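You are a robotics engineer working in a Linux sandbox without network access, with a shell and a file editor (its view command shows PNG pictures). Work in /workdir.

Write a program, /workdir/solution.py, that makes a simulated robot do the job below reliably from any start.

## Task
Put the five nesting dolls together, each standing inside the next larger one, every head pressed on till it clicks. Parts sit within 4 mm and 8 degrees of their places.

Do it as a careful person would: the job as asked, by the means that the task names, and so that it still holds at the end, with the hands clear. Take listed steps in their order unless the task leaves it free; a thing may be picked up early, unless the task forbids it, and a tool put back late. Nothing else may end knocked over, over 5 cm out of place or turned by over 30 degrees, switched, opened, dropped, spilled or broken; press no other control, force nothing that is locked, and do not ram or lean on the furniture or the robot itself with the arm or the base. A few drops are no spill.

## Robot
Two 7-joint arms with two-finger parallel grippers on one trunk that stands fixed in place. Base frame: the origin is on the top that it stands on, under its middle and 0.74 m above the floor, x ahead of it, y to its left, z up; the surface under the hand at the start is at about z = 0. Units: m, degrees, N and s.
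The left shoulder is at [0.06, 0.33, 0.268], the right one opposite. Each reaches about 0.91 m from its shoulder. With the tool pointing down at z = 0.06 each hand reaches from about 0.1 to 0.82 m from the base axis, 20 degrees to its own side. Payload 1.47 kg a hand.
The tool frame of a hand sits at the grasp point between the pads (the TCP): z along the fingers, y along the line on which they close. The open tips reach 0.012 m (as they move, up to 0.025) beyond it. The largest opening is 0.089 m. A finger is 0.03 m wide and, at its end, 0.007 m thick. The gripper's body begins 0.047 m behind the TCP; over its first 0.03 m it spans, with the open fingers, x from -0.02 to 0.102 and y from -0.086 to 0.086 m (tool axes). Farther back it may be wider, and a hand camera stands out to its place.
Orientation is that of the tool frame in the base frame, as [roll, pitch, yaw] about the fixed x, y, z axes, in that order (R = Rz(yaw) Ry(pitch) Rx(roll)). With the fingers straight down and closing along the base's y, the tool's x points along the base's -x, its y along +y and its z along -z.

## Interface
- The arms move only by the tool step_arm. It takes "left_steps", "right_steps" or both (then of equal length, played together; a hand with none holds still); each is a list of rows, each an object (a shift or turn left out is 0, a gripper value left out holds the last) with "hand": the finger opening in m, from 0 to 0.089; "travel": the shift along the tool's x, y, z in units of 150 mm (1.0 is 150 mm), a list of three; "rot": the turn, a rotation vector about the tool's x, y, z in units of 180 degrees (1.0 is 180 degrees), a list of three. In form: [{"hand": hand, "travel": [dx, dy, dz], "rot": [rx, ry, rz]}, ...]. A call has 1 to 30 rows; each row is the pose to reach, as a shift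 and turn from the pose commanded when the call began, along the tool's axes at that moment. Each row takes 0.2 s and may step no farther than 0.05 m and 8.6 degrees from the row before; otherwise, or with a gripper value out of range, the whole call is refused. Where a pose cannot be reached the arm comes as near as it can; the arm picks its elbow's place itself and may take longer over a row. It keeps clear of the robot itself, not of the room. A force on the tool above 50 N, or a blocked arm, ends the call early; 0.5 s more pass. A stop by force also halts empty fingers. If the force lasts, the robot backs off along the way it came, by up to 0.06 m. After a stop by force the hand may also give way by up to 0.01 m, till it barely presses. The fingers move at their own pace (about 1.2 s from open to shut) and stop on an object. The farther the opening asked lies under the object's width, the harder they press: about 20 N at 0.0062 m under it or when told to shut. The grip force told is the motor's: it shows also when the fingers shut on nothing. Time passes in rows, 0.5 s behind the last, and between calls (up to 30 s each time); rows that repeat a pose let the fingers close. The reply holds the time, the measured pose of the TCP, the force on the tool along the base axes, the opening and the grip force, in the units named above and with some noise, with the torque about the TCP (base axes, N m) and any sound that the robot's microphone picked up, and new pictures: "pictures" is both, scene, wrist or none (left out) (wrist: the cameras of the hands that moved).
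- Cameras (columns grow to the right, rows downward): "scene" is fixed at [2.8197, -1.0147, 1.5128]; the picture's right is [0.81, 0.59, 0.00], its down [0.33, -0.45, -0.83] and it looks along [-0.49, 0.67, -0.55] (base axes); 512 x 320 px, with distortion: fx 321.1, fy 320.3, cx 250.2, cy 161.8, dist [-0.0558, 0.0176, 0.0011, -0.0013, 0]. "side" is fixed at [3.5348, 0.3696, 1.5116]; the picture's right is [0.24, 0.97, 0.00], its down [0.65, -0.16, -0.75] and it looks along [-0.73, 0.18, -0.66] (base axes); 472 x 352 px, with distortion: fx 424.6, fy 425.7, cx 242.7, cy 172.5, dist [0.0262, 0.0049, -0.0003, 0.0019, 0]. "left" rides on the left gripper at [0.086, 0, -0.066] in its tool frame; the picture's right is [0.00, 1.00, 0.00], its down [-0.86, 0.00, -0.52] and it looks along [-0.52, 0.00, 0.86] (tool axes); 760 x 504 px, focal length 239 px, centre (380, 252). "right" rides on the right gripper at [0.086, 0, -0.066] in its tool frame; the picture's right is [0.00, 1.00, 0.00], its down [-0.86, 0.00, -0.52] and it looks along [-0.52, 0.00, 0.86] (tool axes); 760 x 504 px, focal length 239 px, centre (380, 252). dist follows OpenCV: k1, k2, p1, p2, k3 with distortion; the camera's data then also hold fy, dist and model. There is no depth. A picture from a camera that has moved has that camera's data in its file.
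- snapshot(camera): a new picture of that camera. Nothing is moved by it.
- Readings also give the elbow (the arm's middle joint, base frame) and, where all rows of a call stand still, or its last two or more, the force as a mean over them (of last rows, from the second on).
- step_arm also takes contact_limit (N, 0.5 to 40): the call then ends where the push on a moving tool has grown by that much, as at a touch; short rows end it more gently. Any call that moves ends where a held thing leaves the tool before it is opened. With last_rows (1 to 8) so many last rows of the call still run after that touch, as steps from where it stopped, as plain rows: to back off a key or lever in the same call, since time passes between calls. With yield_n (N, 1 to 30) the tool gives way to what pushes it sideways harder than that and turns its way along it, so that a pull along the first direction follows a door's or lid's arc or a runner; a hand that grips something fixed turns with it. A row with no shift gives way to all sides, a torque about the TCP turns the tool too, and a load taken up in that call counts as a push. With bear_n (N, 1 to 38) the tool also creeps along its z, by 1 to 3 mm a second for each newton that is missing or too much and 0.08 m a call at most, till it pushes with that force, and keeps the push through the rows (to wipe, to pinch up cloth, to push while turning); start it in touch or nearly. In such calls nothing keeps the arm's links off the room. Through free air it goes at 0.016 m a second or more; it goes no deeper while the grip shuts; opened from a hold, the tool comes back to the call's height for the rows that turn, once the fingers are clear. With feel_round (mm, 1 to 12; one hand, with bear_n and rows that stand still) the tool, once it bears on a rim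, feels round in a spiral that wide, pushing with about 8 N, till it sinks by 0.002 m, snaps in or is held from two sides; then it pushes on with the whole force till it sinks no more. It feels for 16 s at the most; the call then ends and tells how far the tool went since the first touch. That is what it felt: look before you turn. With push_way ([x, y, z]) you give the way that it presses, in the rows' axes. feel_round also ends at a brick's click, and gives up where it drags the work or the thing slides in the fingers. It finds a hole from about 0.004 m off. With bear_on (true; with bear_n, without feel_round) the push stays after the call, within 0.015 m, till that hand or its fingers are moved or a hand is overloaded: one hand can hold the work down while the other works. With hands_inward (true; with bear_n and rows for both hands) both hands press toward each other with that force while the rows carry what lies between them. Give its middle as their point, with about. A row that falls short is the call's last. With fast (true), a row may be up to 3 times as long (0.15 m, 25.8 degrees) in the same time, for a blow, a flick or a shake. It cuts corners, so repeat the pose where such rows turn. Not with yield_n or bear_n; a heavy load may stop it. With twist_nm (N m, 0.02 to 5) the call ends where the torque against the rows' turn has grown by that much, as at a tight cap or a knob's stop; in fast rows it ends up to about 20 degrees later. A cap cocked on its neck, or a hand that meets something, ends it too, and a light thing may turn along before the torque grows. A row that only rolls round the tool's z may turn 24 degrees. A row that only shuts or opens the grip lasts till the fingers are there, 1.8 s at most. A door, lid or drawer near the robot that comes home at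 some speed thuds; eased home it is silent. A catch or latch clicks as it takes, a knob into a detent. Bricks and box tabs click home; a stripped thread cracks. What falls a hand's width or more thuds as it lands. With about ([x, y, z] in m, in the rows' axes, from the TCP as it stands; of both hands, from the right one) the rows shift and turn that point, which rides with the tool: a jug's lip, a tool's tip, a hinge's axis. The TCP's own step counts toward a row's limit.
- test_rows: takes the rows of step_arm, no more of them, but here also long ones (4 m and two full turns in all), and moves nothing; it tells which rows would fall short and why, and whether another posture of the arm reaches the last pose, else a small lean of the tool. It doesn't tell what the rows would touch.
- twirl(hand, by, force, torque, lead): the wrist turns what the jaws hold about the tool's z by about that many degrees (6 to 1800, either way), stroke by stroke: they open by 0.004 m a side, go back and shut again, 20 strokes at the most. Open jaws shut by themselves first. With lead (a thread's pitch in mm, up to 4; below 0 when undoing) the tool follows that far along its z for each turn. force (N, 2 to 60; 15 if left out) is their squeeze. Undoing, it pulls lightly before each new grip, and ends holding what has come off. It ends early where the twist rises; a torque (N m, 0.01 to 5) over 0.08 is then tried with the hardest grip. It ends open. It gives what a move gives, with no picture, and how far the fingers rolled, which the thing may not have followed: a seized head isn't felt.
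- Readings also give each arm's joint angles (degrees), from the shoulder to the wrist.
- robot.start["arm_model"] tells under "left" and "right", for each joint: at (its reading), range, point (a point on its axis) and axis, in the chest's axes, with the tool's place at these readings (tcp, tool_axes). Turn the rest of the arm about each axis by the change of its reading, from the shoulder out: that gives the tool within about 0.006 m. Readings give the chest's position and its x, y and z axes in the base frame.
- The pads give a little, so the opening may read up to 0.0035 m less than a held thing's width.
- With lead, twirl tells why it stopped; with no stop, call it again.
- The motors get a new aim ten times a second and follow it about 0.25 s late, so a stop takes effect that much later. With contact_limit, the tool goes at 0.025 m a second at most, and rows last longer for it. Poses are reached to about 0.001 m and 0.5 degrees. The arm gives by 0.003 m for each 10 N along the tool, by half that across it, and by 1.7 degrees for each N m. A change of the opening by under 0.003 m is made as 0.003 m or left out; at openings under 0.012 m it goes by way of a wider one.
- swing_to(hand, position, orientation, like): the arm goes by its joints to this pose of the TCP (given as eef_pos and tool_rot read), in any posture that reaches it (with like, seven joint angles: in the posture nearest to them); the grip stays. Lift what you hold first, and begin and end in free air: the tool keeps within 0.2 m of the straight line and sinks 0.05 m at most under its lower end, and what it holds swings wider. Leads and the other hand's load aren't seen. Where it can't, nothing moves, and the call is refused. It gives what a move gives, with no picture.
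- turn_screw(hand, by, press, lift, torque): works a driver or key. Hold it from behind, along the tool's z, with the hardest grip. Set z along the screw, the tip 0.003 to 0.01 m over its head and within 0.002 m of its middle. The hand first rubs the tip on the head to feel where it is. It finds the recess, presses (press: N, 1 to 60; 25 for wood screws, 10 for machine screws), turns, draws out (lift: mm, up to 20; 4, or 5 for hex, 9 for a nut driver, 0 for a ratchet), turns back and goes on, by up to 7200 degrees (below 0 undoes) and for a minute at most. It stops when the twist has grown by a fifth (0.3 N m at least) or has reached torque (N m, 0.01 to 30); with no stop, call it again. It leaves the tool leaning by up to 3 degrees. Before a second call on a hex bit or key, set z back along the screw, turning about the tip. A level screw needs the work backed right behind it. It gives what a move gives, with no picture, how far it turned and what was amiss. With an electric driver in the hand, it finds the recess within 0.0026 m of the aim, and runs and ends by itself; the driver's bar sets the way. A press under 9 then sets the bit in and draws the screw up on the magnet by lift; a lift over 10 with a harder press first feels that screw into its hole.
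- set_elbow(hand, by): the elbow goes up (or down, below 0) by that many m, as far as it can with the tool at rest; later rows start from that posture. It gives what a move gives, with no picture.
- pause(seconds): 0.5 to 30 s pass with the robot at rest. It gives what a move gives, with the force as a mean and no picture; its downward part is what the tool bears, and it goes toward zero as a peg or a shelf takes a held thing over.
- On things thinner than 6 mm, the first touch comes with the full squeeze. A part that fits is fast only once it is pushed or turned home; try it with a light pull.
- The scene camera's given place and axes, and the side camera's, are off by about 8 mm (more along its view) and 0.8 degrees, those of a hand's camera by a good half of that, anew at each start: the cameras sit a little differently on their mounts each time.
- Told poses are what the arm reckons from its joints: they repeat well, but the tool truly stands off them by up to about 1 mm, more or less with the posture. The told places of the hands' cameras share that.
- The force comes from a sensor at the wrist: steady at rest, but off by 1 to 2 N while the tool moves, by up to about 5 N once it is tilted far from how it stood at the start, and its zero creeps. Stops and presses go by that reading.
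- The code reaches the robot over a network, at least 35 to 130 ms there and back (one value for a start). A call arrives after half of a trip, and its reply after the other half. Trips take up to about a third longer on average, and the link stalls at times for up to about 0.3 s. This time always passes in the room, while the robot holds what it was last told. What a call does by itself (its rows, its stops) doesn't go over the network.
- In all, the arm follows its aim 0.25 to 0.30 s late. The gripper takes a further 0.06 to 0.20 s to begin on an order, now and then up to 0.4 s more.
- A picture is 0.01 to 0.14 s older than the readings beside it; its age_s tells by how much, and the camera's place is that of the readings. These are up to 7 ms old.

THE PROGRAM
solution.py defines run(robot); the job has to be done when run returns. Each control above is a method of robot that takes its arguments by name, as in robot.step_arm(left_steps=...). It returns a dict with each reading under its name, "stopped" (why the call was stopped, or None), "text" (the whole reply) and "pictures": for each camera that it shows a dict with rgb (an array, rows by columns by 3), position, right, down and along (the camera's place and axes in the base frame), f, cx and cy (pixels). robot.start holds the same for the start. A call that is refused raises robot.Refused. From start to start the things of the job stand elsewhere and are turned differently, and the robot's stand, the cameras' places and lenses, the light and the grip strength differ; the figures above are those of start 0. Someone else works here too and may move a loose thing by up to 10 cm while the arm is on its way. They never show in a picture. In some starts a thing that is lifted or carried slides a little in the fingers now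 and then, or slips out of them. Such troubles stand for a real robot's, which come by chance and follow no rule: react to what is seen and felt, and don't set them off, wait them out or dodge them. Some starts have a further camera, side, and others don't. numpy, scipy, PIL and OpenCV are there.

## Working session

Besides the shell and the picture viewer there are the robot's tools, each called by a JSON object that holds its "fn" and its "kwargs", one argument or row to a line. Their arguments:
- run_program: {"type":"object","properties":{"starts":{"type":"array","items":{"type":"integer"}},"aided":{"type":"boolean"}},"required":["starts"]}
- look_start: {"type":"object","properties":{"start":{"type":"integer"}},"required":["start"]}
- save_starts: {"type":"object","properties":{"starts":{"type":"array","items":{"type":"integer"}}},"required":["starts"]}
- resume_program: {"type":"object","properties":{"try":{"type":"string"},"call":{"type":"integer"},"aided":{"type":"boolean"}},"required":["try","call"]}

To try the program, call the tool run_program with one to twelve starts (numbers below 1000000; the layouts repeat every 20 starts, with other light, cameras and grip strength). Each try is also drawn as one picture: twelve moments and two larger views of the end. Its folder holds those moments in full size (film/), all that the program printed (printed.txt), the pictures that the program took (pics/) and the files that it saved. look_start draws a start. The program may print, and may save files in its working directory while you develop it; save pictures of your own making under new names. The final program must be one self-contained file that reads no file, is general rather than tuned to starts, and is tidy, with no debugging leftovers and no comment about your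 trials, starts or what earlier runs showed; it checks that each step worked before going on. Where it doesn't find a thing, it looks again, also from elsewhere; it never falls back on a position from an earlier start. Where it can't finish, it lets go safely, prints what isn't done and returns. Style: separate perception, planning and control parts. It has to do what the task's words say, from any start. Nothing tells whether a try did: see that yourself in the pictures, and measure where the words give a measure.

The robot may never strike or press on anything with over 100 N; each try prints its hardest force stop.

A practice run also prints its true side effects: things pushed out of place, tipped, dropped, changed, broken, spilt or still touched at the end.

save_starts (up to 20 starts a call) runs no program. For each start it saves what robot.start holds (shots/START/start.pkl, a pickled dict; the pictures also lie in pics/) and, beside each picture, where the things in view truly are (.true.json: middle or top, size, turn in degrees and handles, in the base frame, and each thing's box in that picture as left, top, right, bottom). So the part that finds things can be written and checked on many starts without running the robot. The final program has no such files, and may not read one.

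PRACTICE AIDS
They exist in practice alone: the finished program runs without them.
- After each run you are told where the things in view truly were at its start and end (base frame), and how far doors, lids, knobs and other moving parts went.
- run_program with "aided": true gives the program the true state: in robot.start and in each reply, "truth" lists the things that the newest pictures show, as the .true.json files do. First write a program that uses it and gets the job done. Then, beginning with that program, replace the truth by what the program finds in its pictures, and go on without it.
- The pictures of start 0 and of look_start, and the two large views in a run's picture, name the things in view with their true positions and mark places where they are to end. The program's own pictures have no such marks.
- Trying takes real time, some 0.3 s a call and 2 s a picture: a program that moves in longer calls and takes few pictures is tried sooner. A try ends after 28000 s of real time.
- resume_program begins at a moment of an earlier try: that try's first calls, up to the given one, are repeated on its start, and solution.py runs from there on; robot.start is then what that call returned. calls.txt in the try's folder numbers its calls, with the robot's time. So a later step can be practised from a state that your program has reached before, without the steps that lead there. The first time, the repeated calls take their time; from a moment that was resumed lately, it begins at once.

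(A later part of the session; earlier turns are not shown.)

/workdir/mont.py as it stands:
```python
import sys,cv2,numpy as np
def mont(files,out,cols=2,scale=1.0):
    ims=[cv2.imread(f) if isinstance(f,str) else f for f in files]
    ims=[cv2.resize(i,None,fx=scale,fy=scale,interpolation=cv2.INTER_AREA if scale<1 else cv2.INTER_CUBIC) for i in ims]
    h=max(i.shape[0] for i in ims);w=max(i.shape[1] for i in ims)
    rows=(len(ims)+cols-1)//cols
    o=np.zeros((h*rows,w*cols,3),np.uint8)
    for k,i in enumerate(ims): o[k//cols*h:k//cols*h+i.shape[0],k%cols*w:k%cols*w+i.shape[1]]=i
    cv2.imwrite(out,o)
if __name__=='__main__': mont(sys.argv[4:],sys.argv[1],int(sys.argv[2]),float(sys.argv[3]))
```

View /workdir/v/a.png

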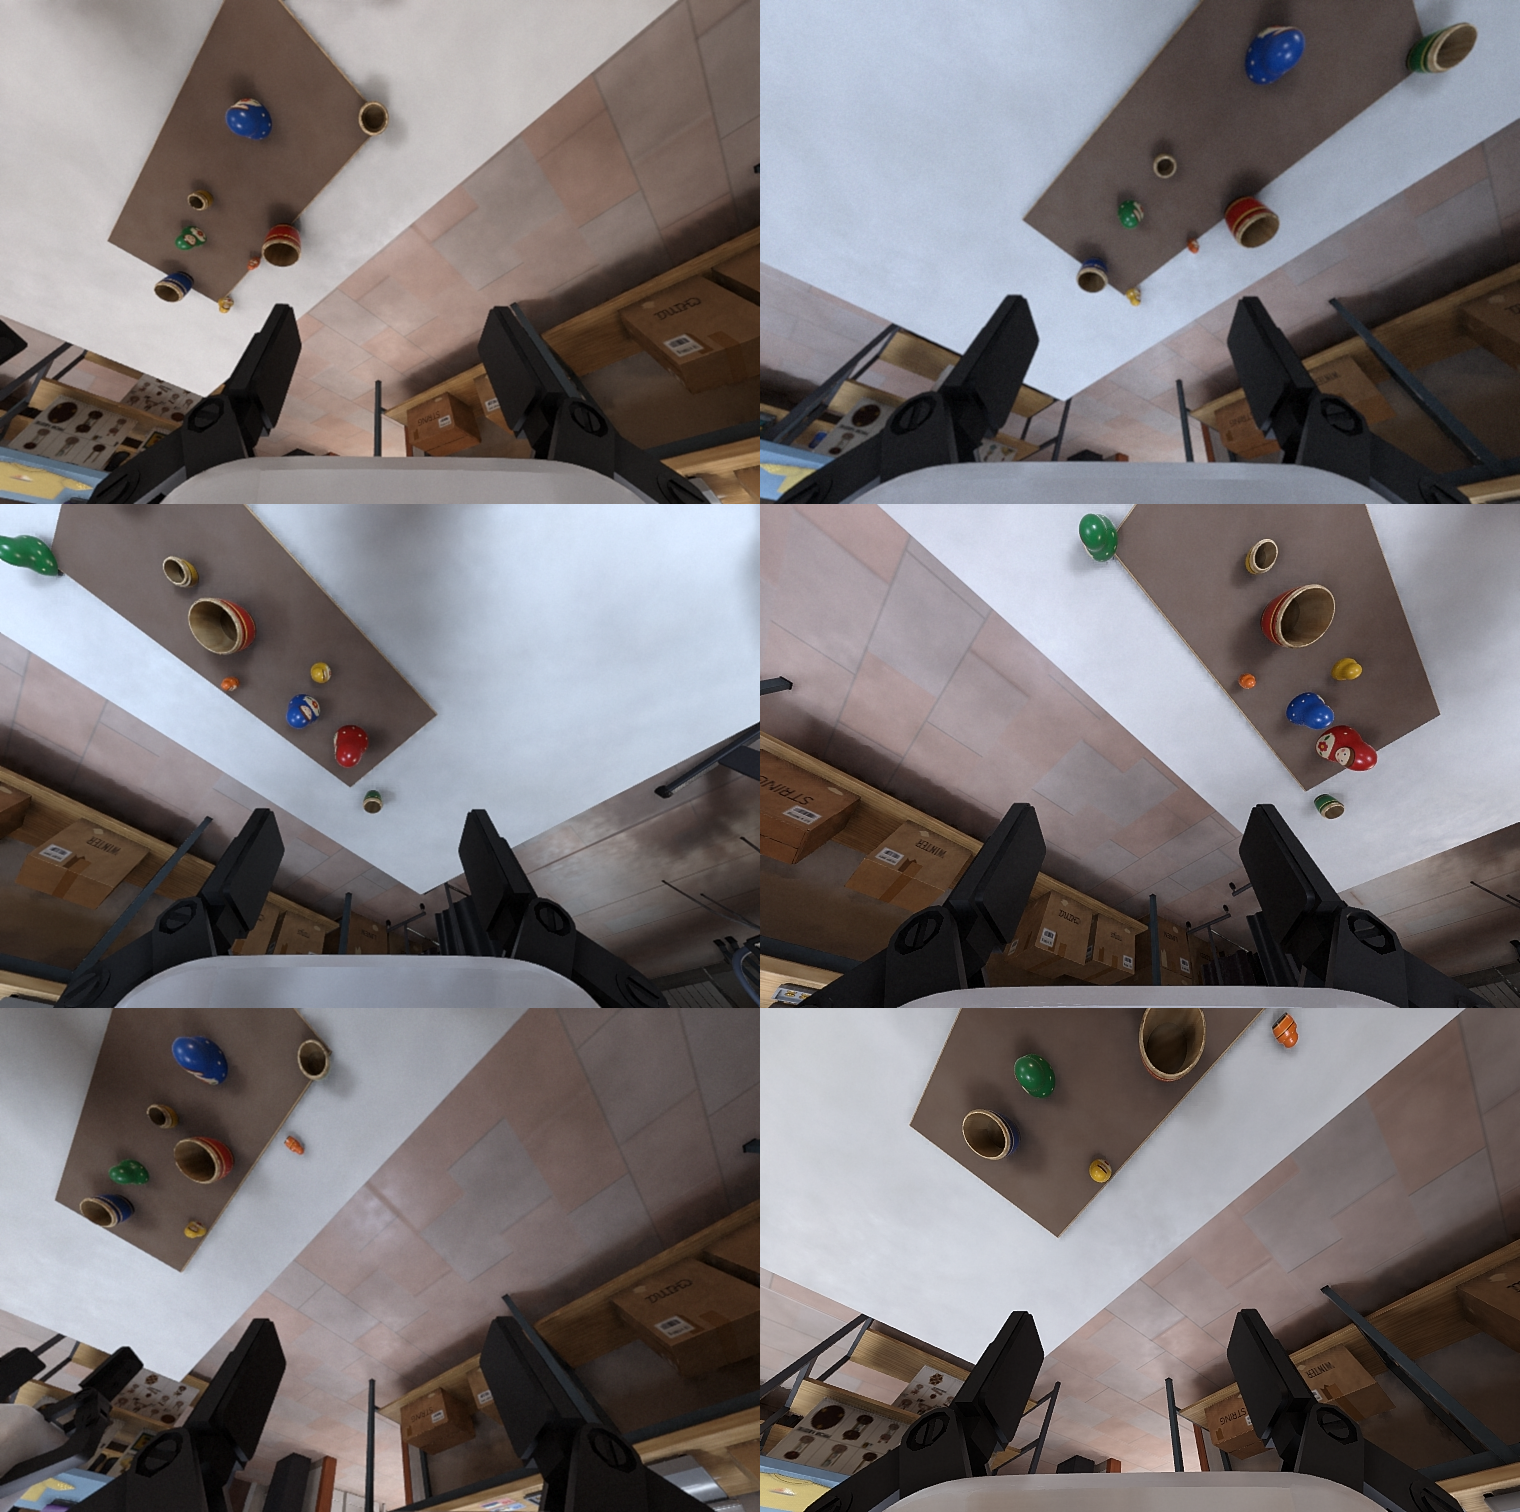

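View /workdir/v/b.png

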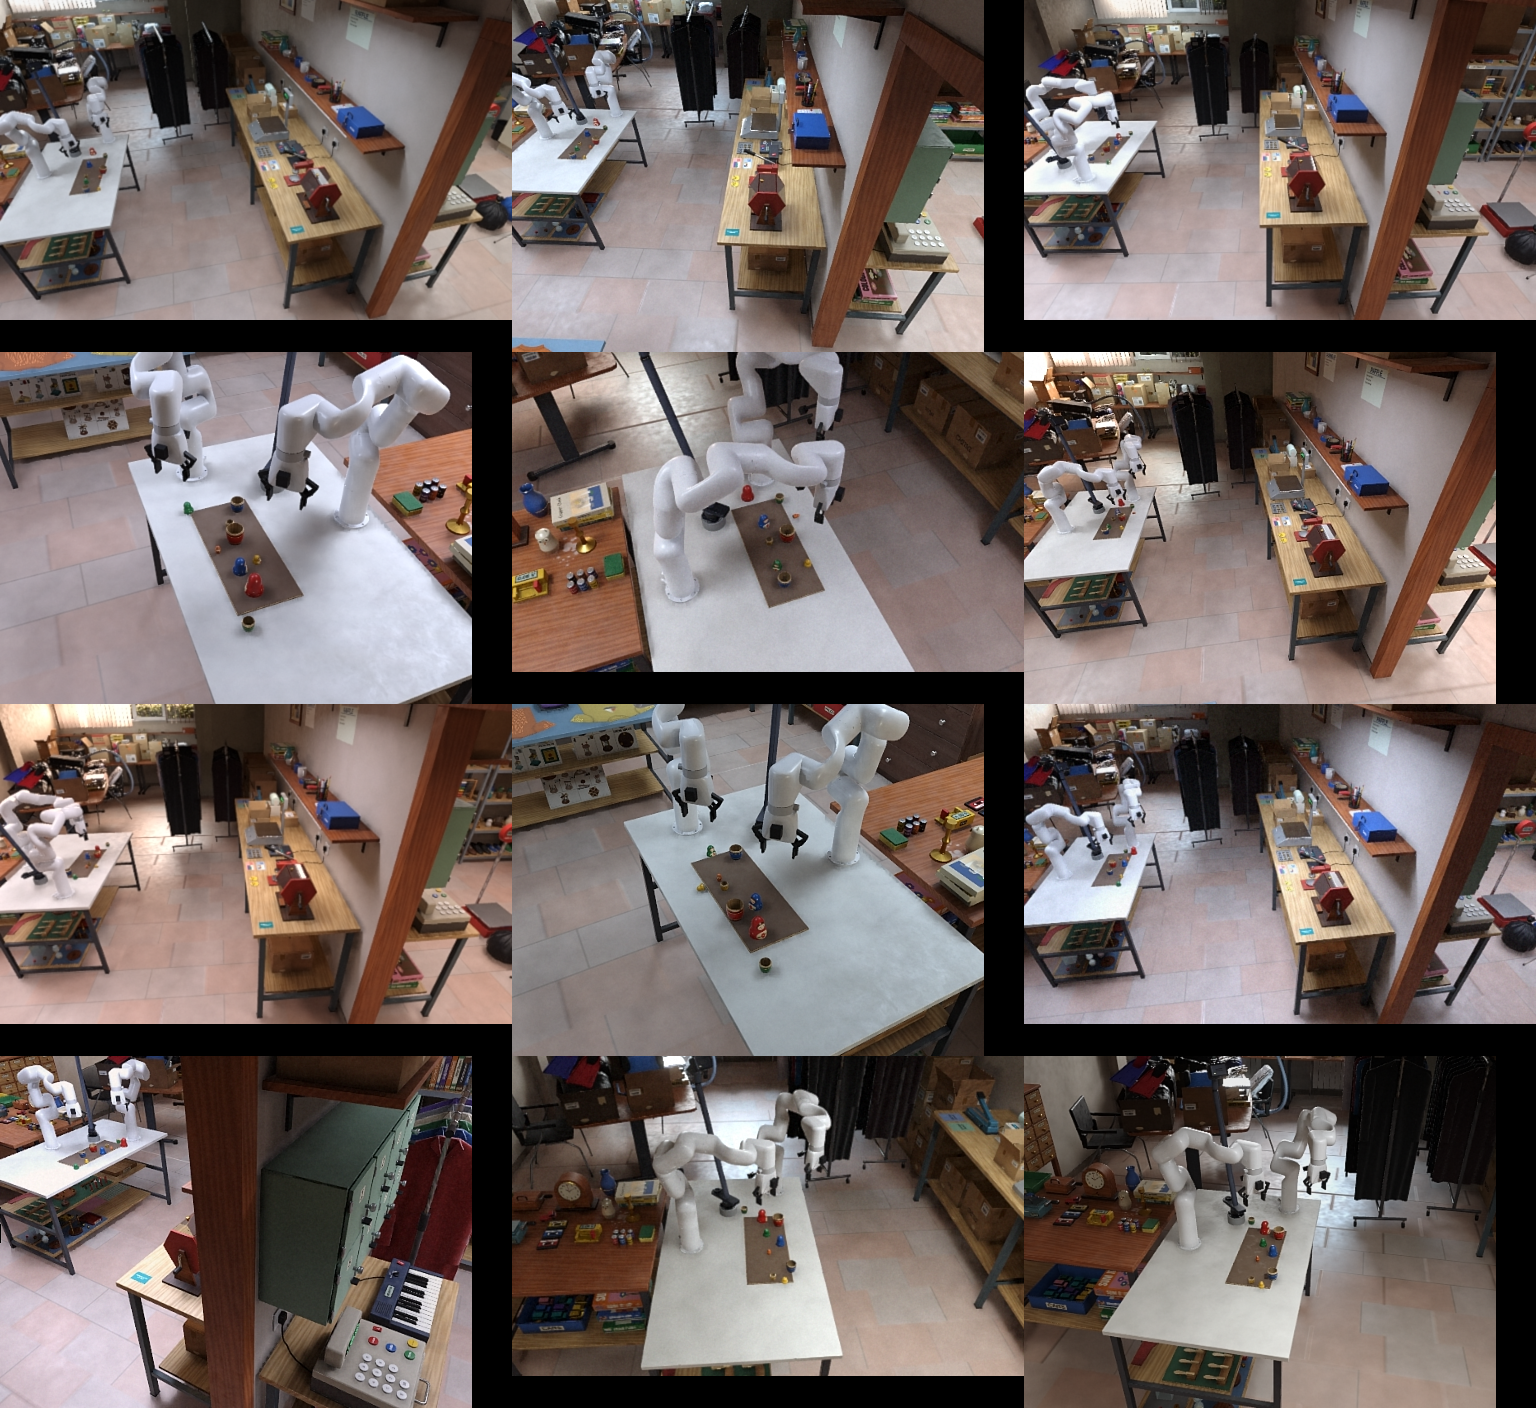

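```bash
cd /workdir; python3 -c "
import pickle,numpy as np
from scipy.spatial.transform import Rotation as Ro
np.set_printoptions(precision=4,suppress=True,linewidth=200)
for s in range(0,20,2):
    st=pickle.load(open(f'shots/{s}/start.pkl','rb'))
    for h in ['left','right']:
        R=Ro.from_euler('xyz',st[h+'_tool_rot'],degrees=True).as_matrix();p=np.array(st[h+'_eef_pos']);c=st['pictures'][h]
        print(s,h,R.T@(c['position']-p),R.T@c['along'],R.T@c['right'],list(st['pictures']))
"
cat > solution.py <<'E'
import numpy as np, pickle, time, os
from scipy.spatial.transform import Rotation as Ro
def pose(r,h): return np.array(r[h+'_eef_pos']),Ro.from_euler('xyz',r[h+'_tool_rot'],degrees=True).as_matrix()
def down(yaw,pitch=0): return (Ro.from_euler('z',yaw,degrees=True)*Ro.from_matrix(np.diag([-1.,1,-1]))*Ro.from_euler('y',pitch,degrees=True)).as_matrix()
def run(robot):
    log=[]
    st={'r':robot.start}
    def move(h,p,R,hand=None,pic=True):
        p0,R0=pose(st['r'],h)
        d=R0.T@(np.array(p)-p0); rv=Ro.from_matrix(R0.T@R).as_rotvec(degrees=True)
        n=int(max(1,np.ceil(np.linalg.norm(d)/0.04),np.ceil(np.linalg.norm(rv)/8)))
        rows=[dict(travel=list(d*min(k,n)/n/0.15),rot=list(rv*min(k,n)/n/180)) for k in range(1,n+3)]
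        if hand is not None:
            for r in rows: r['hand']=hand
        r=robot.step_arm(**{h+'_steps':rows},pictures='wrist' if pic else 'none')
        st['r']=r; log.append(r)
        print(len(log)-1,np.round(p,3),r[h+'_eef_pos'],r[h+'_tool_rot'],r[h+'_joint angles'],r['stopped'],r['time_s'])
        return r
    print([a for a in dir(robot) if not a.startswith('_')])
    r=move('left',[0.3,0.5,0.35],down(30),pic=False)
    print(r['text'],list(r))
    move('right',[0.35,-0.1,0.25],down(0))
    move('right',[0.3,-0.05,0.25],down(60))
    move('right',[0.3,-0.05,0.25],down(120))
    move('right',[0.3,-0.05,0.25],down(180))
    move('right',[0.3,-0.05,0.25],down(180,-30))
    move('right',[0.2,-0.0,0.18],down(180,0))
    move('right',[0.2,0.12,0.18],down(220,0))
    move('right',[0.35,-0.05,0.12],down(120,0))
    move('right',[0.424,-0.115,0.10],down(90,0))
    move('right',[0.424,-0.115,0.10],down(0,0))
    r=move('right',[0.424,-0.115,0.2],down(0,0),hand=0.0)
    print(r['text'],r.get('truth'))
    print(robot.test_rows(right_steps=[dict(travel=[-4,0,0])]))
    pickle.dump(log,open('log.pkl','wb'))
E
```

```text
0 left [ 0.0862  0.0005 -0.0665] [-0.5174 -0.0008  0.8557] [-0.0009  1.      0.0005] ['scene', 'right', 'left', 'side']
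0 right [ 0.0862  0.001  -0.0662] [-0.5168 -0.0011  0.8561] [-0.0006  1.      0.0009] ['scene', 'right', 'left', 'side']
2 left [ 0.0863 -0.0001 -0.0663] [-0.5166 -0.0015  0.8563] [-0.0004  1.      0.0015] ['scene', 'right', 'left', 'side']
2 right [ 0.0858 -0.0006 -0.0662] [-0.5161 -0.0011  0.8566] [-0.0008  1.      0.0008] ['scene', 'right', 'left', 'side']
4 left [ 0.086   0.0006 -0.0666] [-0.5178  0.0007  0.8555] [-0.0005  1.     -0.0011] ['scene', 'right', 'left', 'side']
4 right [ 0.0857  0.0008 -0.0661] [-0.5181  0.0011  0.8553] [ 0.      1.     -0.0013] ['scene', 'right', 'left', 'side']
6 left [ 0.0861  0.0001 -0.0666] [-0.5164 -0.0014  0.8564] [-0.0006  1.      0.0013] ['scene', 'right', 'left', 'side']
6 right [ 0.0854 -0.0001 -0.066 ] [-0.5157 -0.0004  0.8568] [-0.      1.      0.0006] ['scene', 'right', 'left', 'side']
8 left [ 0.0863  0.0001 -0.0663] [-0.5184  0.0004  0.8551] [0.0021 1.     0.001 ] ['scene', 'right', 'left', 'side']
8 right [ 0.086   0.0008 -0.0661] [-0.5178 -0.0004  0.8556] [0.0006 1.     0.0009] ['scene', 'right', 'left', 'side']
10 left [ 0.0857 -0.0003 -0.0661] [-0.5162 -0.0007  0.8565] [-0.0006  1.      0.0004] ['scene', 'right', 'left', 'side']
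10 right [ 0.0851 -0.0001 -0.066 ] [-0.5158 -0.0014  0.8567] [-0.0004  1.      0.0014] ['scene', 'right', 'left', 'side']
12 left [ 0.086  -0.0002 -0.0666] [-0.5178  0.0011  0.8555] [ 0.0013  1.     -0.0005] ['scene', 'right', 'left', 'side']
12 right [ 0.085  -0.0003 -0.066 ] [-0.5174  0.0016  0.8558] [ 0.0014  1.     -0.0009] ['scene', 'right', 'left', 'side']
14 left [ 0.086  -0.0001 -0.0663] [-0.5174 -0.      0.8557] [-0.0007  1.     -0.0004] ['scene', 'right', 'left', 'side']
14 right [ 0.0855  0.0003 -0.0662] [-0.5169  0.0002  0.8561] [-0.0013  1.     -0.0011] ['scene', 'right', 'left', 'side']
16 left [ 0.0862 -0.0007 -0.0665] [-0.5178 -0.0016  0.8555] [-0.0006  1.      0.0016] ['scene', 'right', 'left', 'side']
16 right [ 0.0857 -0.0009 -0.0661] [-0.5172 -0.0022  0.8559] [-0.0011  1.      0.0019] ['scene', 'right', 'left', 'side']
18 left [ 0.0869  0.0001 -0.0665] [-0.5178 -0.0009  0.8555] [-0.0003  1.      0.0009] ['scene', 'right', 'left', 'side']
18 right [ 0.0876 -0.0004 -0.0665] [-0.5176 -0.0001  0.8556] [0.0002 1.     0.0003] ['scene', 'right', 'left', 'side']
```

{"fn": "run_program", "kwargs": {
  "starts": [0],
  "aided": true
}}

```text
start 0: the program ran to its end; ended at 22 s after 13 calls; force stops 0; side effects: none; picture: runs/002_start0/film.png
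truly, at the start (base frame, m): red doll skirt middle [0.424, -0.115, 0.036], turned -128.0 degrees; blue doll skirt middle [0.515, -0.23, 0.029], turned 115.0 degrees; green doll skirt middle [0.17, 0.17, 0.017], turned -95.0 degrees; yellow doll skirt middle [0.466, 0.003, 0.014], turned 140.0 degrees; orange baby doll middle [0.323, 0.084, 0.022], turned 115.0 degrees; yellow doll head middle [0.363, -0.079, 0.021], turned 29.0 degrees; green doll head middle [0.55, -0.129, 0.027], turned 40.0 degrees; blue doll head middle [0.27, -0.007, 0.034], turned -84.0 degrees; red doll head middle [0.109, 0.052, 0.04], turned -61.0 degrees; brown work board middle [0.357, -0.081, 0.004], turned 135.0 degrees
truly, at the end (base frame, m): red doll skirt middle [0.424, -0.115, 0.036], turned -128.0 degrees; blue doll skirt middle [0.515, -0.23, 0.029], turned 115.0 degrees; green doll skirt middle [0.17, 0.17, 0.017], turned -95.0 degrees; yellow doll skirt middle [0.466, 0.003, 0.014], turned 140.0 degrees; orange baby doll middle [0.323, 0.084, 0.022], turned 115.0 degrees; yellow doll head middle [0.363, -0.079, 0.021], turned 29.0 degrees; green doll head middle [0.55, -0.129, 0.027], turned 40.0 degrees; blue doll head middle [0.27, -0.007, 0.034], turned -84.0 degrees; red doll head middle [0.109, 0.052, 0.04], turned -61.0 degrees; brown work board middle [0.357, -0.081, 0.004], turned 135.0 degrees
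w': 29.0, 'tilt': 0, 'foot_top_z': [0.007, 0.035]}, {'name': 'green doll head', 'centre': [0.55, -0.129, 0.027], 'size': [0.039, 0.039, 0.04], 'yaw': 40.0, 'tilt': 0, 'foot_top_z': [0.007, 0.047]}, {'name': 'blue doll head', 'centre': [0.27, -0.007, 0.034], 'size': [0.05, 0.05, 0.054], 'yaw': -84.0, 'tilt': 0, 'foot_top_z': [0.007, 0.061]}, {'name': 'red doll head', 'centre': [0.109, 0.052, 0.04], 'size': [0.06, 0.06, 0.071], 'yaw': -61.0, 'tilt': 9, 'foot_top_z': [-0.001, 0.081]}, {'name': 'brown work board', 'centre': [0.357, -0.081, 0.004], 'size': [0.5, 0.22, 0.007], 'yaw': 135.0, 'tilt': 0, 'foot_top_z': [0.0, 0.007]}]
{'stopped': None, 'text': 'right hand would fall short: row 1 (row 1: joint 1 at its end (1 is at the shoulder); short by 0.308 m and 0.0 degrees; no clear posture reaches the last pose from here)', 'right hand would fall short': 'row 1 (row 1: joint 1 at its end (1 is at the shoulder); short by 0.308 m and 0.0 degrees; no clear posture reaches the last pose from here)', 'truth': [{'name': 'red doll skirt', 'centre': [0.424, -0.115, 0.036], 'size': [0.06, 0.06, 0.057], 'yaw': -128.0, 'tilt': 0, 'foot_top_z': [0.007, 0.064]}, {'name': 'blue doll skirt', 'centre': [0.515, -0.23, 0.029], 'size': [0.05, 0.05, 0.044], 'yaw': 115.0, 'tilt': 0, 'foot_top_z': [0.007, 0.052]}, {'name': 'green doll skirt', 'centre': [0.17, 0.17, 0.017], 'size': [0.039, 0.039, 0.034], 'yaw': -95.0, 'tilt': 0, 'foot_top_z': [0.0, 0.034]}, {'name': 'yellow doll skirt', 'centre': [0.466, 0.003, 0.014], 'size': [0.029, 0.029, 0.025], 'yaw': 140.0, 'tilt': 82, 'foot_top_z': [-0.008, 0.036]}, {'name': 'orange baby doll', 'centre': [0.323, 0.084, 0.022], 'size': [0.018, 0.018, 0.03], 'yaw': 115.0, 'tilt': 0, 'foot_top_z': [0.007, 0.037]}, {'name': 'yellow doll head', 'centre': [0.363,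 -0.079, 0.021], 'size': [0.029, 0.029, 0.028], 'yaw': 29.0, 'tilt': 0, 'foot_top_z': [0.007, 0.035]}, {'name': 'green doll head', 'centre': [0.55, -0.129, 0.027], 'size': [0.039, 0.039, 0.04], 'yaw': 40.0, 'tilt': 0, 'foot_top_z': [0.007, 0.047]}, {'name': 'blue doll head', 'centre': [0.27, -0.007, 0.034], 'size': [0.05, 0.05, 0.054], 'yaw': -84.0, 'tilt': 0, 'foot_top_z': [0.007, 0.061]}, {'name': 'red doll head', 'centre': [0.109, 0.052, 0.04], 'size': [0.06, 0.06, 0.071], 'yaw': -61.0, 'tilt': 9, 'foot_top_z': [-0.001, 0.081]}, {'name': 'brown work board', 'centre': [0.357, -0.081, 0.004], 'size': [0.5, 0.22, 0.007], 'yaw': 135.0, 'tilt': 0, 'foot_top_z': [0.0, 0.007]}], 'pictures': {}}
```

```bash
cd /workdir; ls runs/002_start0 runs/002_start0/pics; cut -c1-400 runs/002_start0/printed.txt | head -40; cut -c1-200 runs/002_start0/calls.txt | head -3; python3 mont.py v/a.png 2 1 $(ls runs/002_start0/pics/*right.png | sed -n '5p;7p;8p;9p;10p;13p')
```

```text
runs/002_start0:
calls.txt
film
film.png
log.pkl
pics
printed.txt
solution.py

runs/002_start0/pics:
000_left.json
000_left.png
000_right.json
000_right.png
000_scene.json
000_scene.png
000_side.json
000_side.png
002_right.json
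002_right.png
003_right.json
003_right.png
005_right.json
005_right.png
006_right.json
006_right.png
007_right.json
007_right.png
009_right.json
009_right.png
010_right.json
010_right.png
011_right.json
011_right.png
012_right.json
012_right.png
013_right.json
013_right.png
015_right.json
015_right.png
['Refused', 'start']
0 [0.3  0.5  0.35] [0.2999, 0.5006, 0.3497] [-179.9, -0.1, -150.0] [31.5, -53.7, -38.3, 126.0, -30.4, 99.5, -149.1] None 3.0
time_s: 3.0
left_eef_pos: [0.2999, 0.5006, 0.3497]
left_tool_rot: [-179.9, -0.1, -150.0]
left_contact_force: [-0.1, 0.4, 0.2]
left_mean force: [-0.09, 0.92, 0.06]
left_wrist_torque: [-0.05, -0.02, 0.01]
left_width: 0.0888
left_grip_force: 0.0
left_joint angles: [31.5, -53.7, -38.3, 126.0, -30.4, 99.5, -149.1]
left_elbow: [-0.1031, 0.468, 0.475]
right_eef_pos: [0.416, -0.2021, 0.2936]
right_tool_rot: [-179.9, 0.0, -180.0]
right_contact_force: [0.1, 0.0, 0.1]
right_mean force: [-0.02, 0.03, -0.02]
right_wrist_torque: [-0.01, 0.02, 0.0]
right_width: 0.0888
right_grip_force: 0.0
right_joint angles: [65.4, -25.7, -37.8, 125.2, -15.9, 76.2, -145.7]
right_elbow: [0.0521, -0.4251, 0.55]
left joints allow a turn about the tool's z of: [80.0, -360.0]
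chest position: [0.0001, 0.0001, 0.2681]
chest axes: [[1.0, 0.0, 0.0], [0.0, 1.0, 0.0], [0.0, 0.0, 1.0]] ['stopped', 'text', 'time_s', 'left_eef_pos', 'left_tool_rot', 'left_contact_force', 'left_mean force', 'left_wrist_torque', 'left_width', 'left_grip_force', 'left_joint angles', 'left_elbow', 'right_eef_pos', 'right_tool_rot', 'right_contact_force', 'right_mean force', 'right_wrist_torque', 'right_width', 'right_grip_force', 'right_j
1 [ 0.35 -0.1   0.25] [0.3499, -0.1004, 0.2499] [-179.9, 0.0, -180.0] [69.9, -22.9, -27.7, 133.1, -11.3, 67.8, -131.7] None 4.8
2 [ 0.3  -0.05  0.25] [0.3, -0.05, 0.25] [179.8, 0.0, -120.1] [94.0, -26.8, -38.6, 133.0, -17.3, 69.4, -175.2] None 7.5
3 [ 0.3  -0.05  0.25] [0.2989, -0.0511, 0.2512] [-179.9, -0.1, -67.7] [175.1, -108.7, -38.0, 123.9, -75.8, 143.1, -175.4] None 10.5
4 [ 0.3  -0.05  0.25] [0.2982, -0.0501, 0.2509] [-179.9, -0.1, -67.7] [175.2, -108.7, -38.1, 123.9, -75.8, 143.0, -175.3] None 12.1
5 [ 0.3  -0.05  0.25] [0.2983, -0.0501, 0.251] [-179.9, -0.1, -67.7] [175.2, -108.7, -38.1, 123.9, -75.8, 143.0, -175.3] None 12.9
6 [ 0.2  -0.    0.18] [0.2983, -0.0501, 0.251] [-179.9, -0.1, -67.7] [175.2, -108.7, -38.1, 123.9, -75.8, 143.0, -175.3] None 13.8
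7 [0.2  0.12 0.18] [0.2983, -0.0501, 0.251] [-179.9, -0.1, -67.7] [175.2, -108.7, -38.1, 123.9, -75.8, 143.0, -175.3] None 14.6
8 [ 0.35 -0.05  0.12] [0.2983, -0.0504, 0.2477] [-179.9, -0.1, -67.7] [174.9, -109.2, -38.4, 124.4, -76.1, 142.9, -175.5] None 15.5
9 [ 0.424 -0.115  0.1  ] [0.3122, -0.059, 0.2309] [179.8, -0.1, -70.5] [175.3, -114.4, -36.8, 125.7, -80.1, 146.5, -175.4] None 16.3
10 [ 0.424 -0.115  0.1  ] [0.4241, -0.1151, 0.0995] [-179.8, 0.0, -179.8] [133.7, -96.5, -75.0, 129.7, -85.5, 105.9, -97.1] None 20.1
11 [ 0.424 -0.115  0.2  ] [0.4234, -0.1151, 0.2004] [179.8, 0.4, 179.7] [138.0, -89.0, -62.6, 122.7, -73.8, 111.9, -95.7] None 21.8
time_s: 21.8
left_eef_pos: [0.3004, 0.5001, 0.3499]
left_tool_rot: [-180.0, -0.1, -150.0]
left_contact_force: [0.1, 0.3, 0.1]
left_mean force: [0.08, 0.36, 0.09]
1 3.0 s step_arm
2 4.8 s step_arm
3 7.5 s step_arm
```

View /workdir/v/a.png

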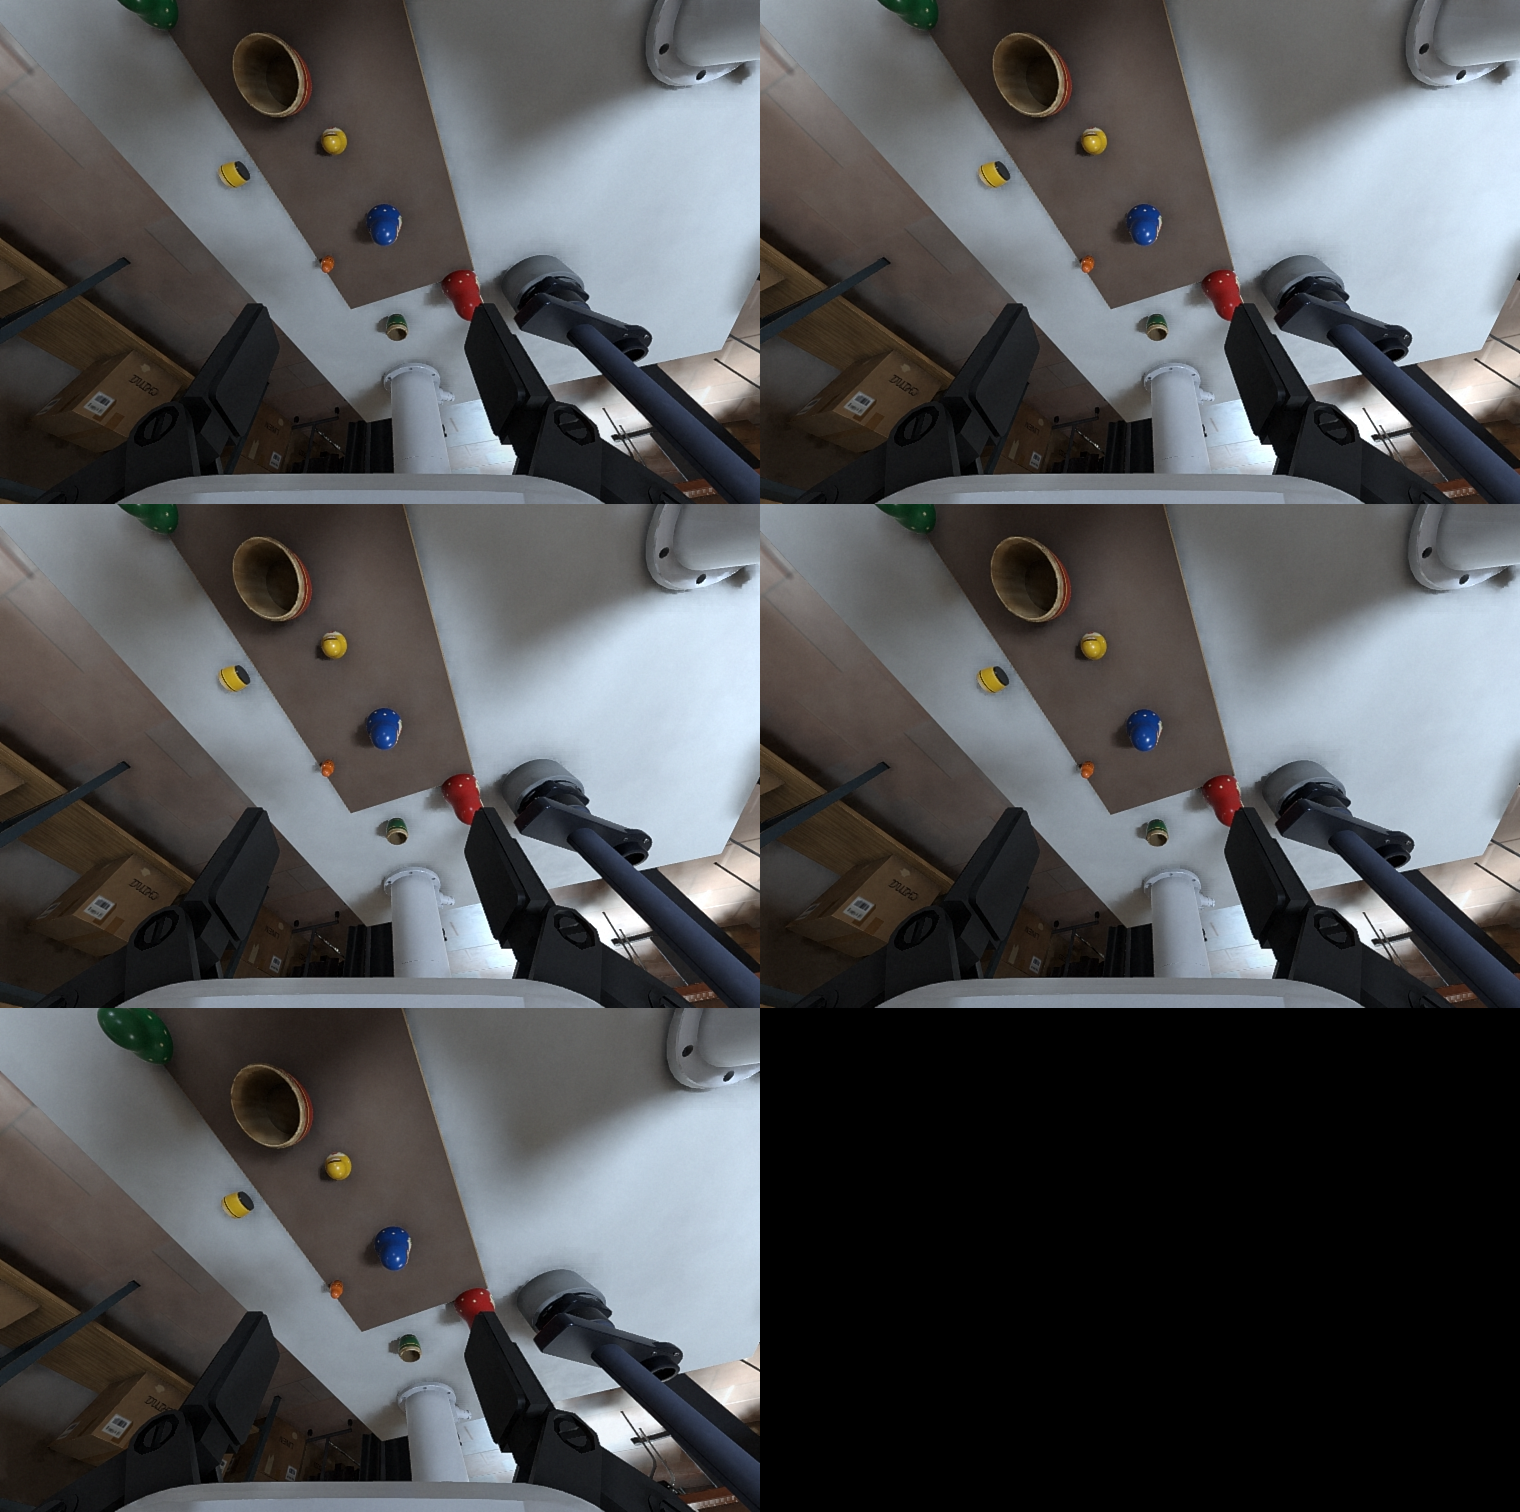

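```bash
cd /workdir; mkdir -p dev; cat > dev/lib0.py <<'E'
import numpy as np, pickle, time, os
from scipy.spatial.transform import Rotation as Ro
np.set_printoptions(precision=4,suppress=True,linewidth=200)
def pose(r,h): return np.array(r[h+'_eef_pos']),Ro.from_euler('xyz',r[h+'_tool_rot'],degrees=True).as_matrix()
def down(az,pitch=0,roll=0):
    "az: direction of tool x (camera side)"
    return (Ro.from_euler('z',az,degrees=True)*Ro.from_matrix(np.diag([1.,-1,-1]))*Ro.from_euler('y',pitch,degrees=True)*Ro.from_euler('x',roll,degrees=True)).as_matrix()
def tip(w): return 0.012+np.sqrt(0.055**2-(w/2-0.009)**2)-0.04204
class Kin:
    def __init__(s,start,h):
        m=start['arm_model'][h]; s.q0=np.array(m['at']); s.lim=np.array(m['range']); c=np.array(start['chest position'])
        s.pt=np.array(m['point'])+c; s.ax=np.array(m['axis']); s.ax/=np.linalg.norm(s.ax,axis=1)[:,None]; s.tcp=np.array(m['tcp'])+c; s.R=np.array(m['tool_axes']).T
    def fk(s,q):
        R=np.eye(3);t=np.zeros(3);P=[];A=[]
        Rs=Ro.from_rotvec(s.ax*np.radians(np.array(q)-s.q0)[:,None]).as_matrix()
        for i in range(7):
            P.append(R@s.pt[i]+t);A.append(R@s.ax[i])
            t=t+R@(s.pt[i]-Rs[i]@s.pt[i]);R=R@Rs[i]
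        return R@s.tcp+t,R@s.R,np.array(P),np.array(A)
    def ik(s,p,R,q):
        q=np.array(q,float)
        for it in range(100):
            p1,R1,P,A=s.fk(q)
            e=np.r_[p-p1,0.3*Ro.from_matrix(R@R1.T).as_rotvec()]
            if np.linalg.norm(e)<1e-4:break
            J=np.vstack([np.cross(A,p1-P).T,0.3*A.T])
            d=J.T@np.linalg.solve(J@J.T+1e-4*np.eye(6),e)
            q+=np.degrees(d*min(1,0.3/np.abs(d).max()))
        return q
    def clean(s,p,R):
        b=np.degrees(np.arctan2(p[1]-s.pt[0][1],p[0]-s.pt[0][0])); az=np.degrees(np.arctan2(R[1,0],R[0,0]))
        sg=s.ax[0][2]
        return s.ik(np.array(p),R,[sg*b,0,0,110,0,70,sg*((b-az+180)%360-180)])
class B:
    def __init__(s,robot): s.robot=robot; s.r=robot.start; s.log=[]; s.k={h:Kin(robot.start,h) for h in('left','right')} if 'arm_model' in robot.start else None
    def note(s,h,r,tag=''):
        s.r=r; s.log.append((tag,h,r))
        extra=[l for l in r['text'].split('\n') if not l.startswith(('left','right','chest','time_s'))]
        print(len(s.log)-1,tag,r['time_s'],r[h+'_eef_pos'],r[h+'_tool_rot'],[int(x) for x in r[h+'_joint angles']],'F',r[h+'_contact_force'],'w',r[h+'_width'],r[h+'_grip_force'],r['stopped'] or '',extra or '')
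        return r
    def swing(s,h,p,R):
        q=s.k[h].clean(p,R)
        return s.note(h,s.robot.swing_to(hand=h,position=list(map(float,p)),orientation=list(Ro.from_matrix(R).as_euler('xyz',degrees=True)),like=list(q)),'swing')
    def move(s,h,p=None,R=None,hand=None,pic=False,step=0.04,hold=1,tag='',**kw):
        p0,R0=pose(s.r,h)
        if p is None:p=p0
        if R is None:R=R0
        d=R0.T@(np.array(p)-p0); rv=Ro.from_matrix(R0.T@R).as_rotvec(degrees=True)
        n=int(max(1,np.ceil(np.linalg.norm(d)/step),np.ceil(np.linalg.norm(rv)/8)))
        rows=[dict(travel=list(d*min(k,n)/n/0.15),rot=list(rv*min(k,n)/n/180)) for k in range(1,n+1+hold)]
        if hand is not None:
            for r in rows: r['hand']=hand
        return s.note(h,s.robot.step_arm(**{h+'_steps':rows},pictures='wrist' if pic else 'none',**kw),tag)
    def save(s): pickle.dump(s.log,open('log.pkl','wb'))
def T(r): return {t['name'].replace(' doll',''):t for t in r['truth']}
E
cat dev/lib0.py - > solution.py <<'E'
def run(robot):
    b=B(robot); t=T(robot.start)
    try:
        b.swing('left',[0.15,0.65,0.3],down(75))
        b.swing('right',[0.35,-0.1,0.25],down(45))
        h='right'
        for az in (45,135,45,-45): b.move(h,[0.35,-0.1,0.2],down(az),pic=True)
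        b.move(h,[0.2,0.0,0.2],down(0),pic=True)
        b.move(h,[0.12,0.12,0.2],down(70),pic=True)
        b.move(h,[0.2,0.0,0.2],down(0))
        for n,az in (('blue head',0),('yellow head',45),('red skirt',45),('green head',45),('blue skirt',0),('yellow skirt',45),('orange baby',45),('green skirt',20)):
            c=np.array(t[n]['centre']); 
            b.move(h,[c[0],c[1],0.11],down(az),pic=True,tag=n)
            b.move(h,[c[0],c[1],0.04],down(az),pic=True,tag=n,step=0.02)
            b.move(h,[c[0],c[1],0.11],down(az))
    finally: b.save()
E
```

```text
(no output)
```

{"fn": "run_program", "kwargs": {
  "starts": [0],
  "aided": true
}}

```text
start 0: the program ran to its end; ended at 63 s after 33 calls; force stops 0; side effects: none; picture: runs/003_start0/film.png
truly, at the start (base frame, m): red doll skirt middle [0.424, -0.115, 0.036], turned -128.0 degrees; blue doll skirt middle [0.515, -0.23, 0.029], turned 115.0 degrees; green doll skirt middle [0.17, 0.17, 0.017], turned -95.0 degrees; yellow doll skirt middle [0.466, 0.003, 0.014], turned 140.0 degrees; orange baby doll middle [0.323, 0.084, 0.022], turned 115.0 degrees; yellow doll head middle [0.363, -0.079, 0.021], turned 29.0 degrees; green doll head middle [0.55, -0.129, 0.027], turned 40.0 degrees; blue doll head middle [0.27, -0.007, 0.034], turned -84.0 degrees; red doll head middle [0.109, 0.052, 0.04], turned -61.0 degrees; brown work board middle [0.357, -0.081, 0.004], turned 135.0 degrees
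truly, at the end (base frame, m): red doll skirt middle [0.426, -0.114, 0.036], turned -127.0 degrees; blue doll skirt middle [0.515, -0.23, 0.029], turned 115.0 degrees; green doll skirt middle [0.17, 0.17, 0.017], turned -95.0 degrees; yellow doll skirt middle [0.466, 0.003, 0.014], turned 140.0 degrees; orange baby doll middle [0.323, 0.084, 0.022], turned 115.0 degrees; yellow doll head middle [0.363, -0.079, 0.021], turned 29.0 degrees; green doll head middle [0.55, -0.129, 0.027], turned 40.0 degrees; blue doll head middle [0.27, -0.007, 0.034], turned -84.0 degrees; red doll head middle [0.108, 0.053, 0.04], turned -61.0 degrees; brown work board middle [0.357, -0.081, 0.004], turned 135.0 degrees
 
13 yellow head 33.3 [0.3642, -0.0763, 0.0499] [178.5, -0.5, 44.8] [31, 5, 8, 144, -4, 29, 0] F [-5.8, -1.4, 20.1] w 0.084 0.1  
14  34.6 [0.3623, -0.0824, 0.1004] [-178.7, 0.5, 45.1] [29, -2, 9, 142, 2, 40, -8] F [-0.2, -0.1, -0.3] w 0.0888 0.1  
15 red skirt 35.8 [0.4248, -0.1152, 0.1096] [-179.8, 0.2, 44.8] [25, 1, 5, 136, 0, 42, -14] F [-0.2, -0.1, -0.2] w 0.0888 0.0  
16 red skirt 37.4 [0.4236, -0.1143, 0.0403] [179.7, 0.0, 45.4] [25, 11, 5, 138, -2, 29, -12] F [-0.1, -0.3, -0.1] w 0.0888 0.0  
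17  38.7 [0.4239, -0.1155, 0.1101] [-179.8, 0.0, 44.9] [24, 1, 5, 136, 0, 42, -14] F [-0.2, 0.1, 0.0] w 0.0888 0.1  
18 green head 40.4 [0.5504, -0.1294, 0.1101] [-179.8, 0.0, 44.9] [22, 19, 0, 112, 0, 48, -23] F [-0.1, -0.2, -0.2] w 0.0888 0.1  
19 green head 42.1 [0.55, -0.1289, 0.0398] [179.8, -0.1, 44.9] [22, 26, 0, 114, 0, 38, -22] F [0.1, -0.1, 0.0] w 0.0888 0.0  
20  43.3 [0.5498, -0.1289, 0.1107] [179.7, -0.2, 44.9] [22, 19, 0, 112, 0, 47, -22] F [-0.1, 0.1, -0.2] w 0.0888 0.0  
21 blue skirt 45.3 [0.5156, -0.2304, 0.1093] [-179.8, 0.2, 0.1] [20, 9, -8, 127, 2, 44, 10] F [0.0, -0.1, 0.1] w 0.0888 0.1  
22 blue skirt 47.0 [0.5147, -0.2299, 0.0403] [179.7, 0.1, 0.2] [20, 17, -7, 129, 3, 33, 9] F [-0.2, -0.1, -0.1] w 0.0888 0.0  
23  48.2 [0.5149, -0.2308, 0.1106] [-179.8, 0.1, -0.3] [20, 8, -8, 127, 2, 44, 11] F [-0.1, 0.0, -0.2] w 0.0888 0.2  
24 yellow skirt 50.2 [0.4654, 0.0036, 0.1088] [179.7, 0.1, 45.1] [32, 18, 7, 113, -3, 47, -3] F [-0.1, 0.1, 0.2] w 0.0888 0.0  
25 yellow skirt 51.9 [0.4659, 0.0028, 0.04] [-179.7, 0.1, 45.0] [32, 26, 6, 115, -4, 38, -2] F [0.1, -0.3, 0.2] w 0.0888 0.1  
26  53.1 [0.4652, 0.0029, 0.1104] [179.7, -0.2, 45.0] [32, 18, 7, 113, -3, 47, -2] F [-0.3, 0.0, -0.1] w 0.0888 0.1  
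27 orange baby 55.0 [0.323, 0.084, 0.1108] [-179.9, 0.0, 45.2] [43, 13, 14, 121, -4, 45, 15] F [0.1, 0.1, 0.0] w 0.0888 0.1  
28 orange baby 56.6 [0.3231, 0.0838, 0.0393] [-179.9, 0.1, 45.1] [46, 21, 10, 123, -6, 35, 17] F [-0.4, -0.4, -0.3] w 0.0888 0.0  
29  57.9 [0.3232, 0.0845, 0.1103] [-179.9, -0.1, 44.8] [45, 13, 12, 121, -3, 45, 15] F [0.1, 0.1, -0.3] w 0.0888 0.1  
30 green skirt 59.8 [0.1699, 0.1699, 0.1094] [179.8, 0.0, 20.1] [62, 17, 16, 116, -6, 47, 62] F [-0.2, -0.2, -0.3] w 0.0888 0.0  
31 green skirt 61.4 [0.1696, 0.1694, 0.0401] [179.9, 0.0, 20.2] [63, 24, 14, 118, -10, 37, 64] F [-0.3, -0.3, -0.1] w 0.0888 0.1  
32  62.6 [0.1705, 0.1697, 0.1108] [-179.7, -0.2, 19.7] [61, 16, 16, 117, -6, 46, 62] F [-0.2, -0.3, -0.3] w 0.0888 0.1
```

```bash
cd /workdir; head -14 runs/003_start0/printed.txt; cat > dev/lv.py <<'E'
import sys,pickle,cv2
sys.path.insert(0,'.')
from mont import mont
# lv.py run out cols scale crop(x0,y0,x1,y1 or -) idx...
log=pickle.load(open(f'runs/{sys.argv[1]}/log.pkl','rb'))
ims=[]
for i in sys.argv[6:]:
    tag,h,r=log[int(i)]
    for c,p in r['pictures'].items():
        im=p['rgb'][...,::-1]
        if sys.argv[5]!='-':
            x0,y0,x1,y1=map(int,sys.argv[5].split(','));im=im[y0:y1,x0:x1]
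        im=im.copy();cv2.putText(im,i,(3,12),0,0.4,(0,255,255));ims.append(im)
mont(ims,sys.argv[2],int(sys.argv[3]),float(sys.argv[4]))
E
python3 dev/lv.py 003_start0 v/a.png 4 2 285,220,475,440 10 13 16 19 22 25 28 31;python3 dev/lv.py 003_start0 v/b.png 2 1 - 2 6 7 13
```

```text
0 swing 3.6 [0.1496, 0.6501, 0.3] [179.7, -0.1, 75.0] [-71, -28, -2, 132, 0, 76, 1] F [0.1, 0.3, -0.1] w 0.0888 0.0  
1 swing 7.1 [0.3502, -0.1002, 0.2499] [179.7, -0.1, 45.1] [40, -20, -1, 133, 0, 66, -6] F [-0.1, 0.0, 0.1] w 0.0888 0.0  
2  8.3 [0.3499, -0.0996, 0.1999] [-179.8, 0.1, 44.7] [40, -17, -1, 139, 0, 58, -6] F [0.0, 0.0, 0.3] w 0.0888 0.1  
3  11.6 [0.3498, -0.0999, 0.1999] [-179.8, 0.0, 135.2] [50, -17, -11, 139, -4, 58, -93] F [-0.2, 0.1, 0.2] w 0.0888 0.1  
4  14.8 [0.3498, -0.1, 0.2001] [179.9, -0.1, 45.0] [37, -17, 1, 139, 0, 57, -6] F [-0.3, 0.0, 0.0] w 0.0888 0.0  
5  18.0 [0.3498, -0.1003, 0.2] [-179.7, 0.1, -44.8] [23, -18, 13, 139, 5, 57, 78] F [-0.1, 0.2, 0.2] w 0.0888 0.0  
6  20.1 [0.1998, 0.0006, 0.2002] [-180.0, 0.3, -0.3] [43, -21, 22, 141, 9, 59, 59] F [0.1, -0.3, -0.2] w 0.0888 0.0  
7  22.7 [0.1199, 0.1202, 0.2007] [179.9, 0.1, 70.3] [53, -1, 28, 122, 0, 58, 11] F [0.0, 0.2, 0.0] w 0.0888 0.1  
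8  25.3 [0.2002, -0.0009, 0.1987] [-179.8, 0.2, -0.1] [43, -21, 21, 141, 9, 58, 59] F [-0.1, 0.1, 0.0] w 0.0888 0.0  
9 blue head 26.8 [0.2703, -0.0074, 0.1105] [179.9, -0.3, -0.1] [37, -5, 19, 144, 2, 41, 55] F [-0.2, -0.1, 0.0] w 0.0888 0.1  
10 blue head 28.4 [0.2695, -0.0067, 0.0404] [-179.9, 0.1, -0.1] [37, 6, 19, 146, -4, 27, 60] F [0.1, 0.1, 0.1] w 0.0888 0.0  
11  29.6 [0.27, -0.0074, 0.11] [-179.8, 0.0, -0.1] [36, -5, 20, 144, 3, 40, 54] F [0.0, 0.0, -0.1] w 0.0888 0.0  
12 yellow head 31.7 [0.3643, -0.0783, 0.1102] [179.9, 0.1, 45.3] [30, -3, 8, 142, 0, 41, -6] F [-0.1, -0.2, -0.1] w 0.0888 0.0  
13 yellow head 33.3 [0.3642, -0.0763, 0.0499] [178.5, -0.5, 44.8] [31, 5, 8, 144, -4, 29, 0] F [-5.8, -1.4, 20.1] w 0.084 0.1  
```

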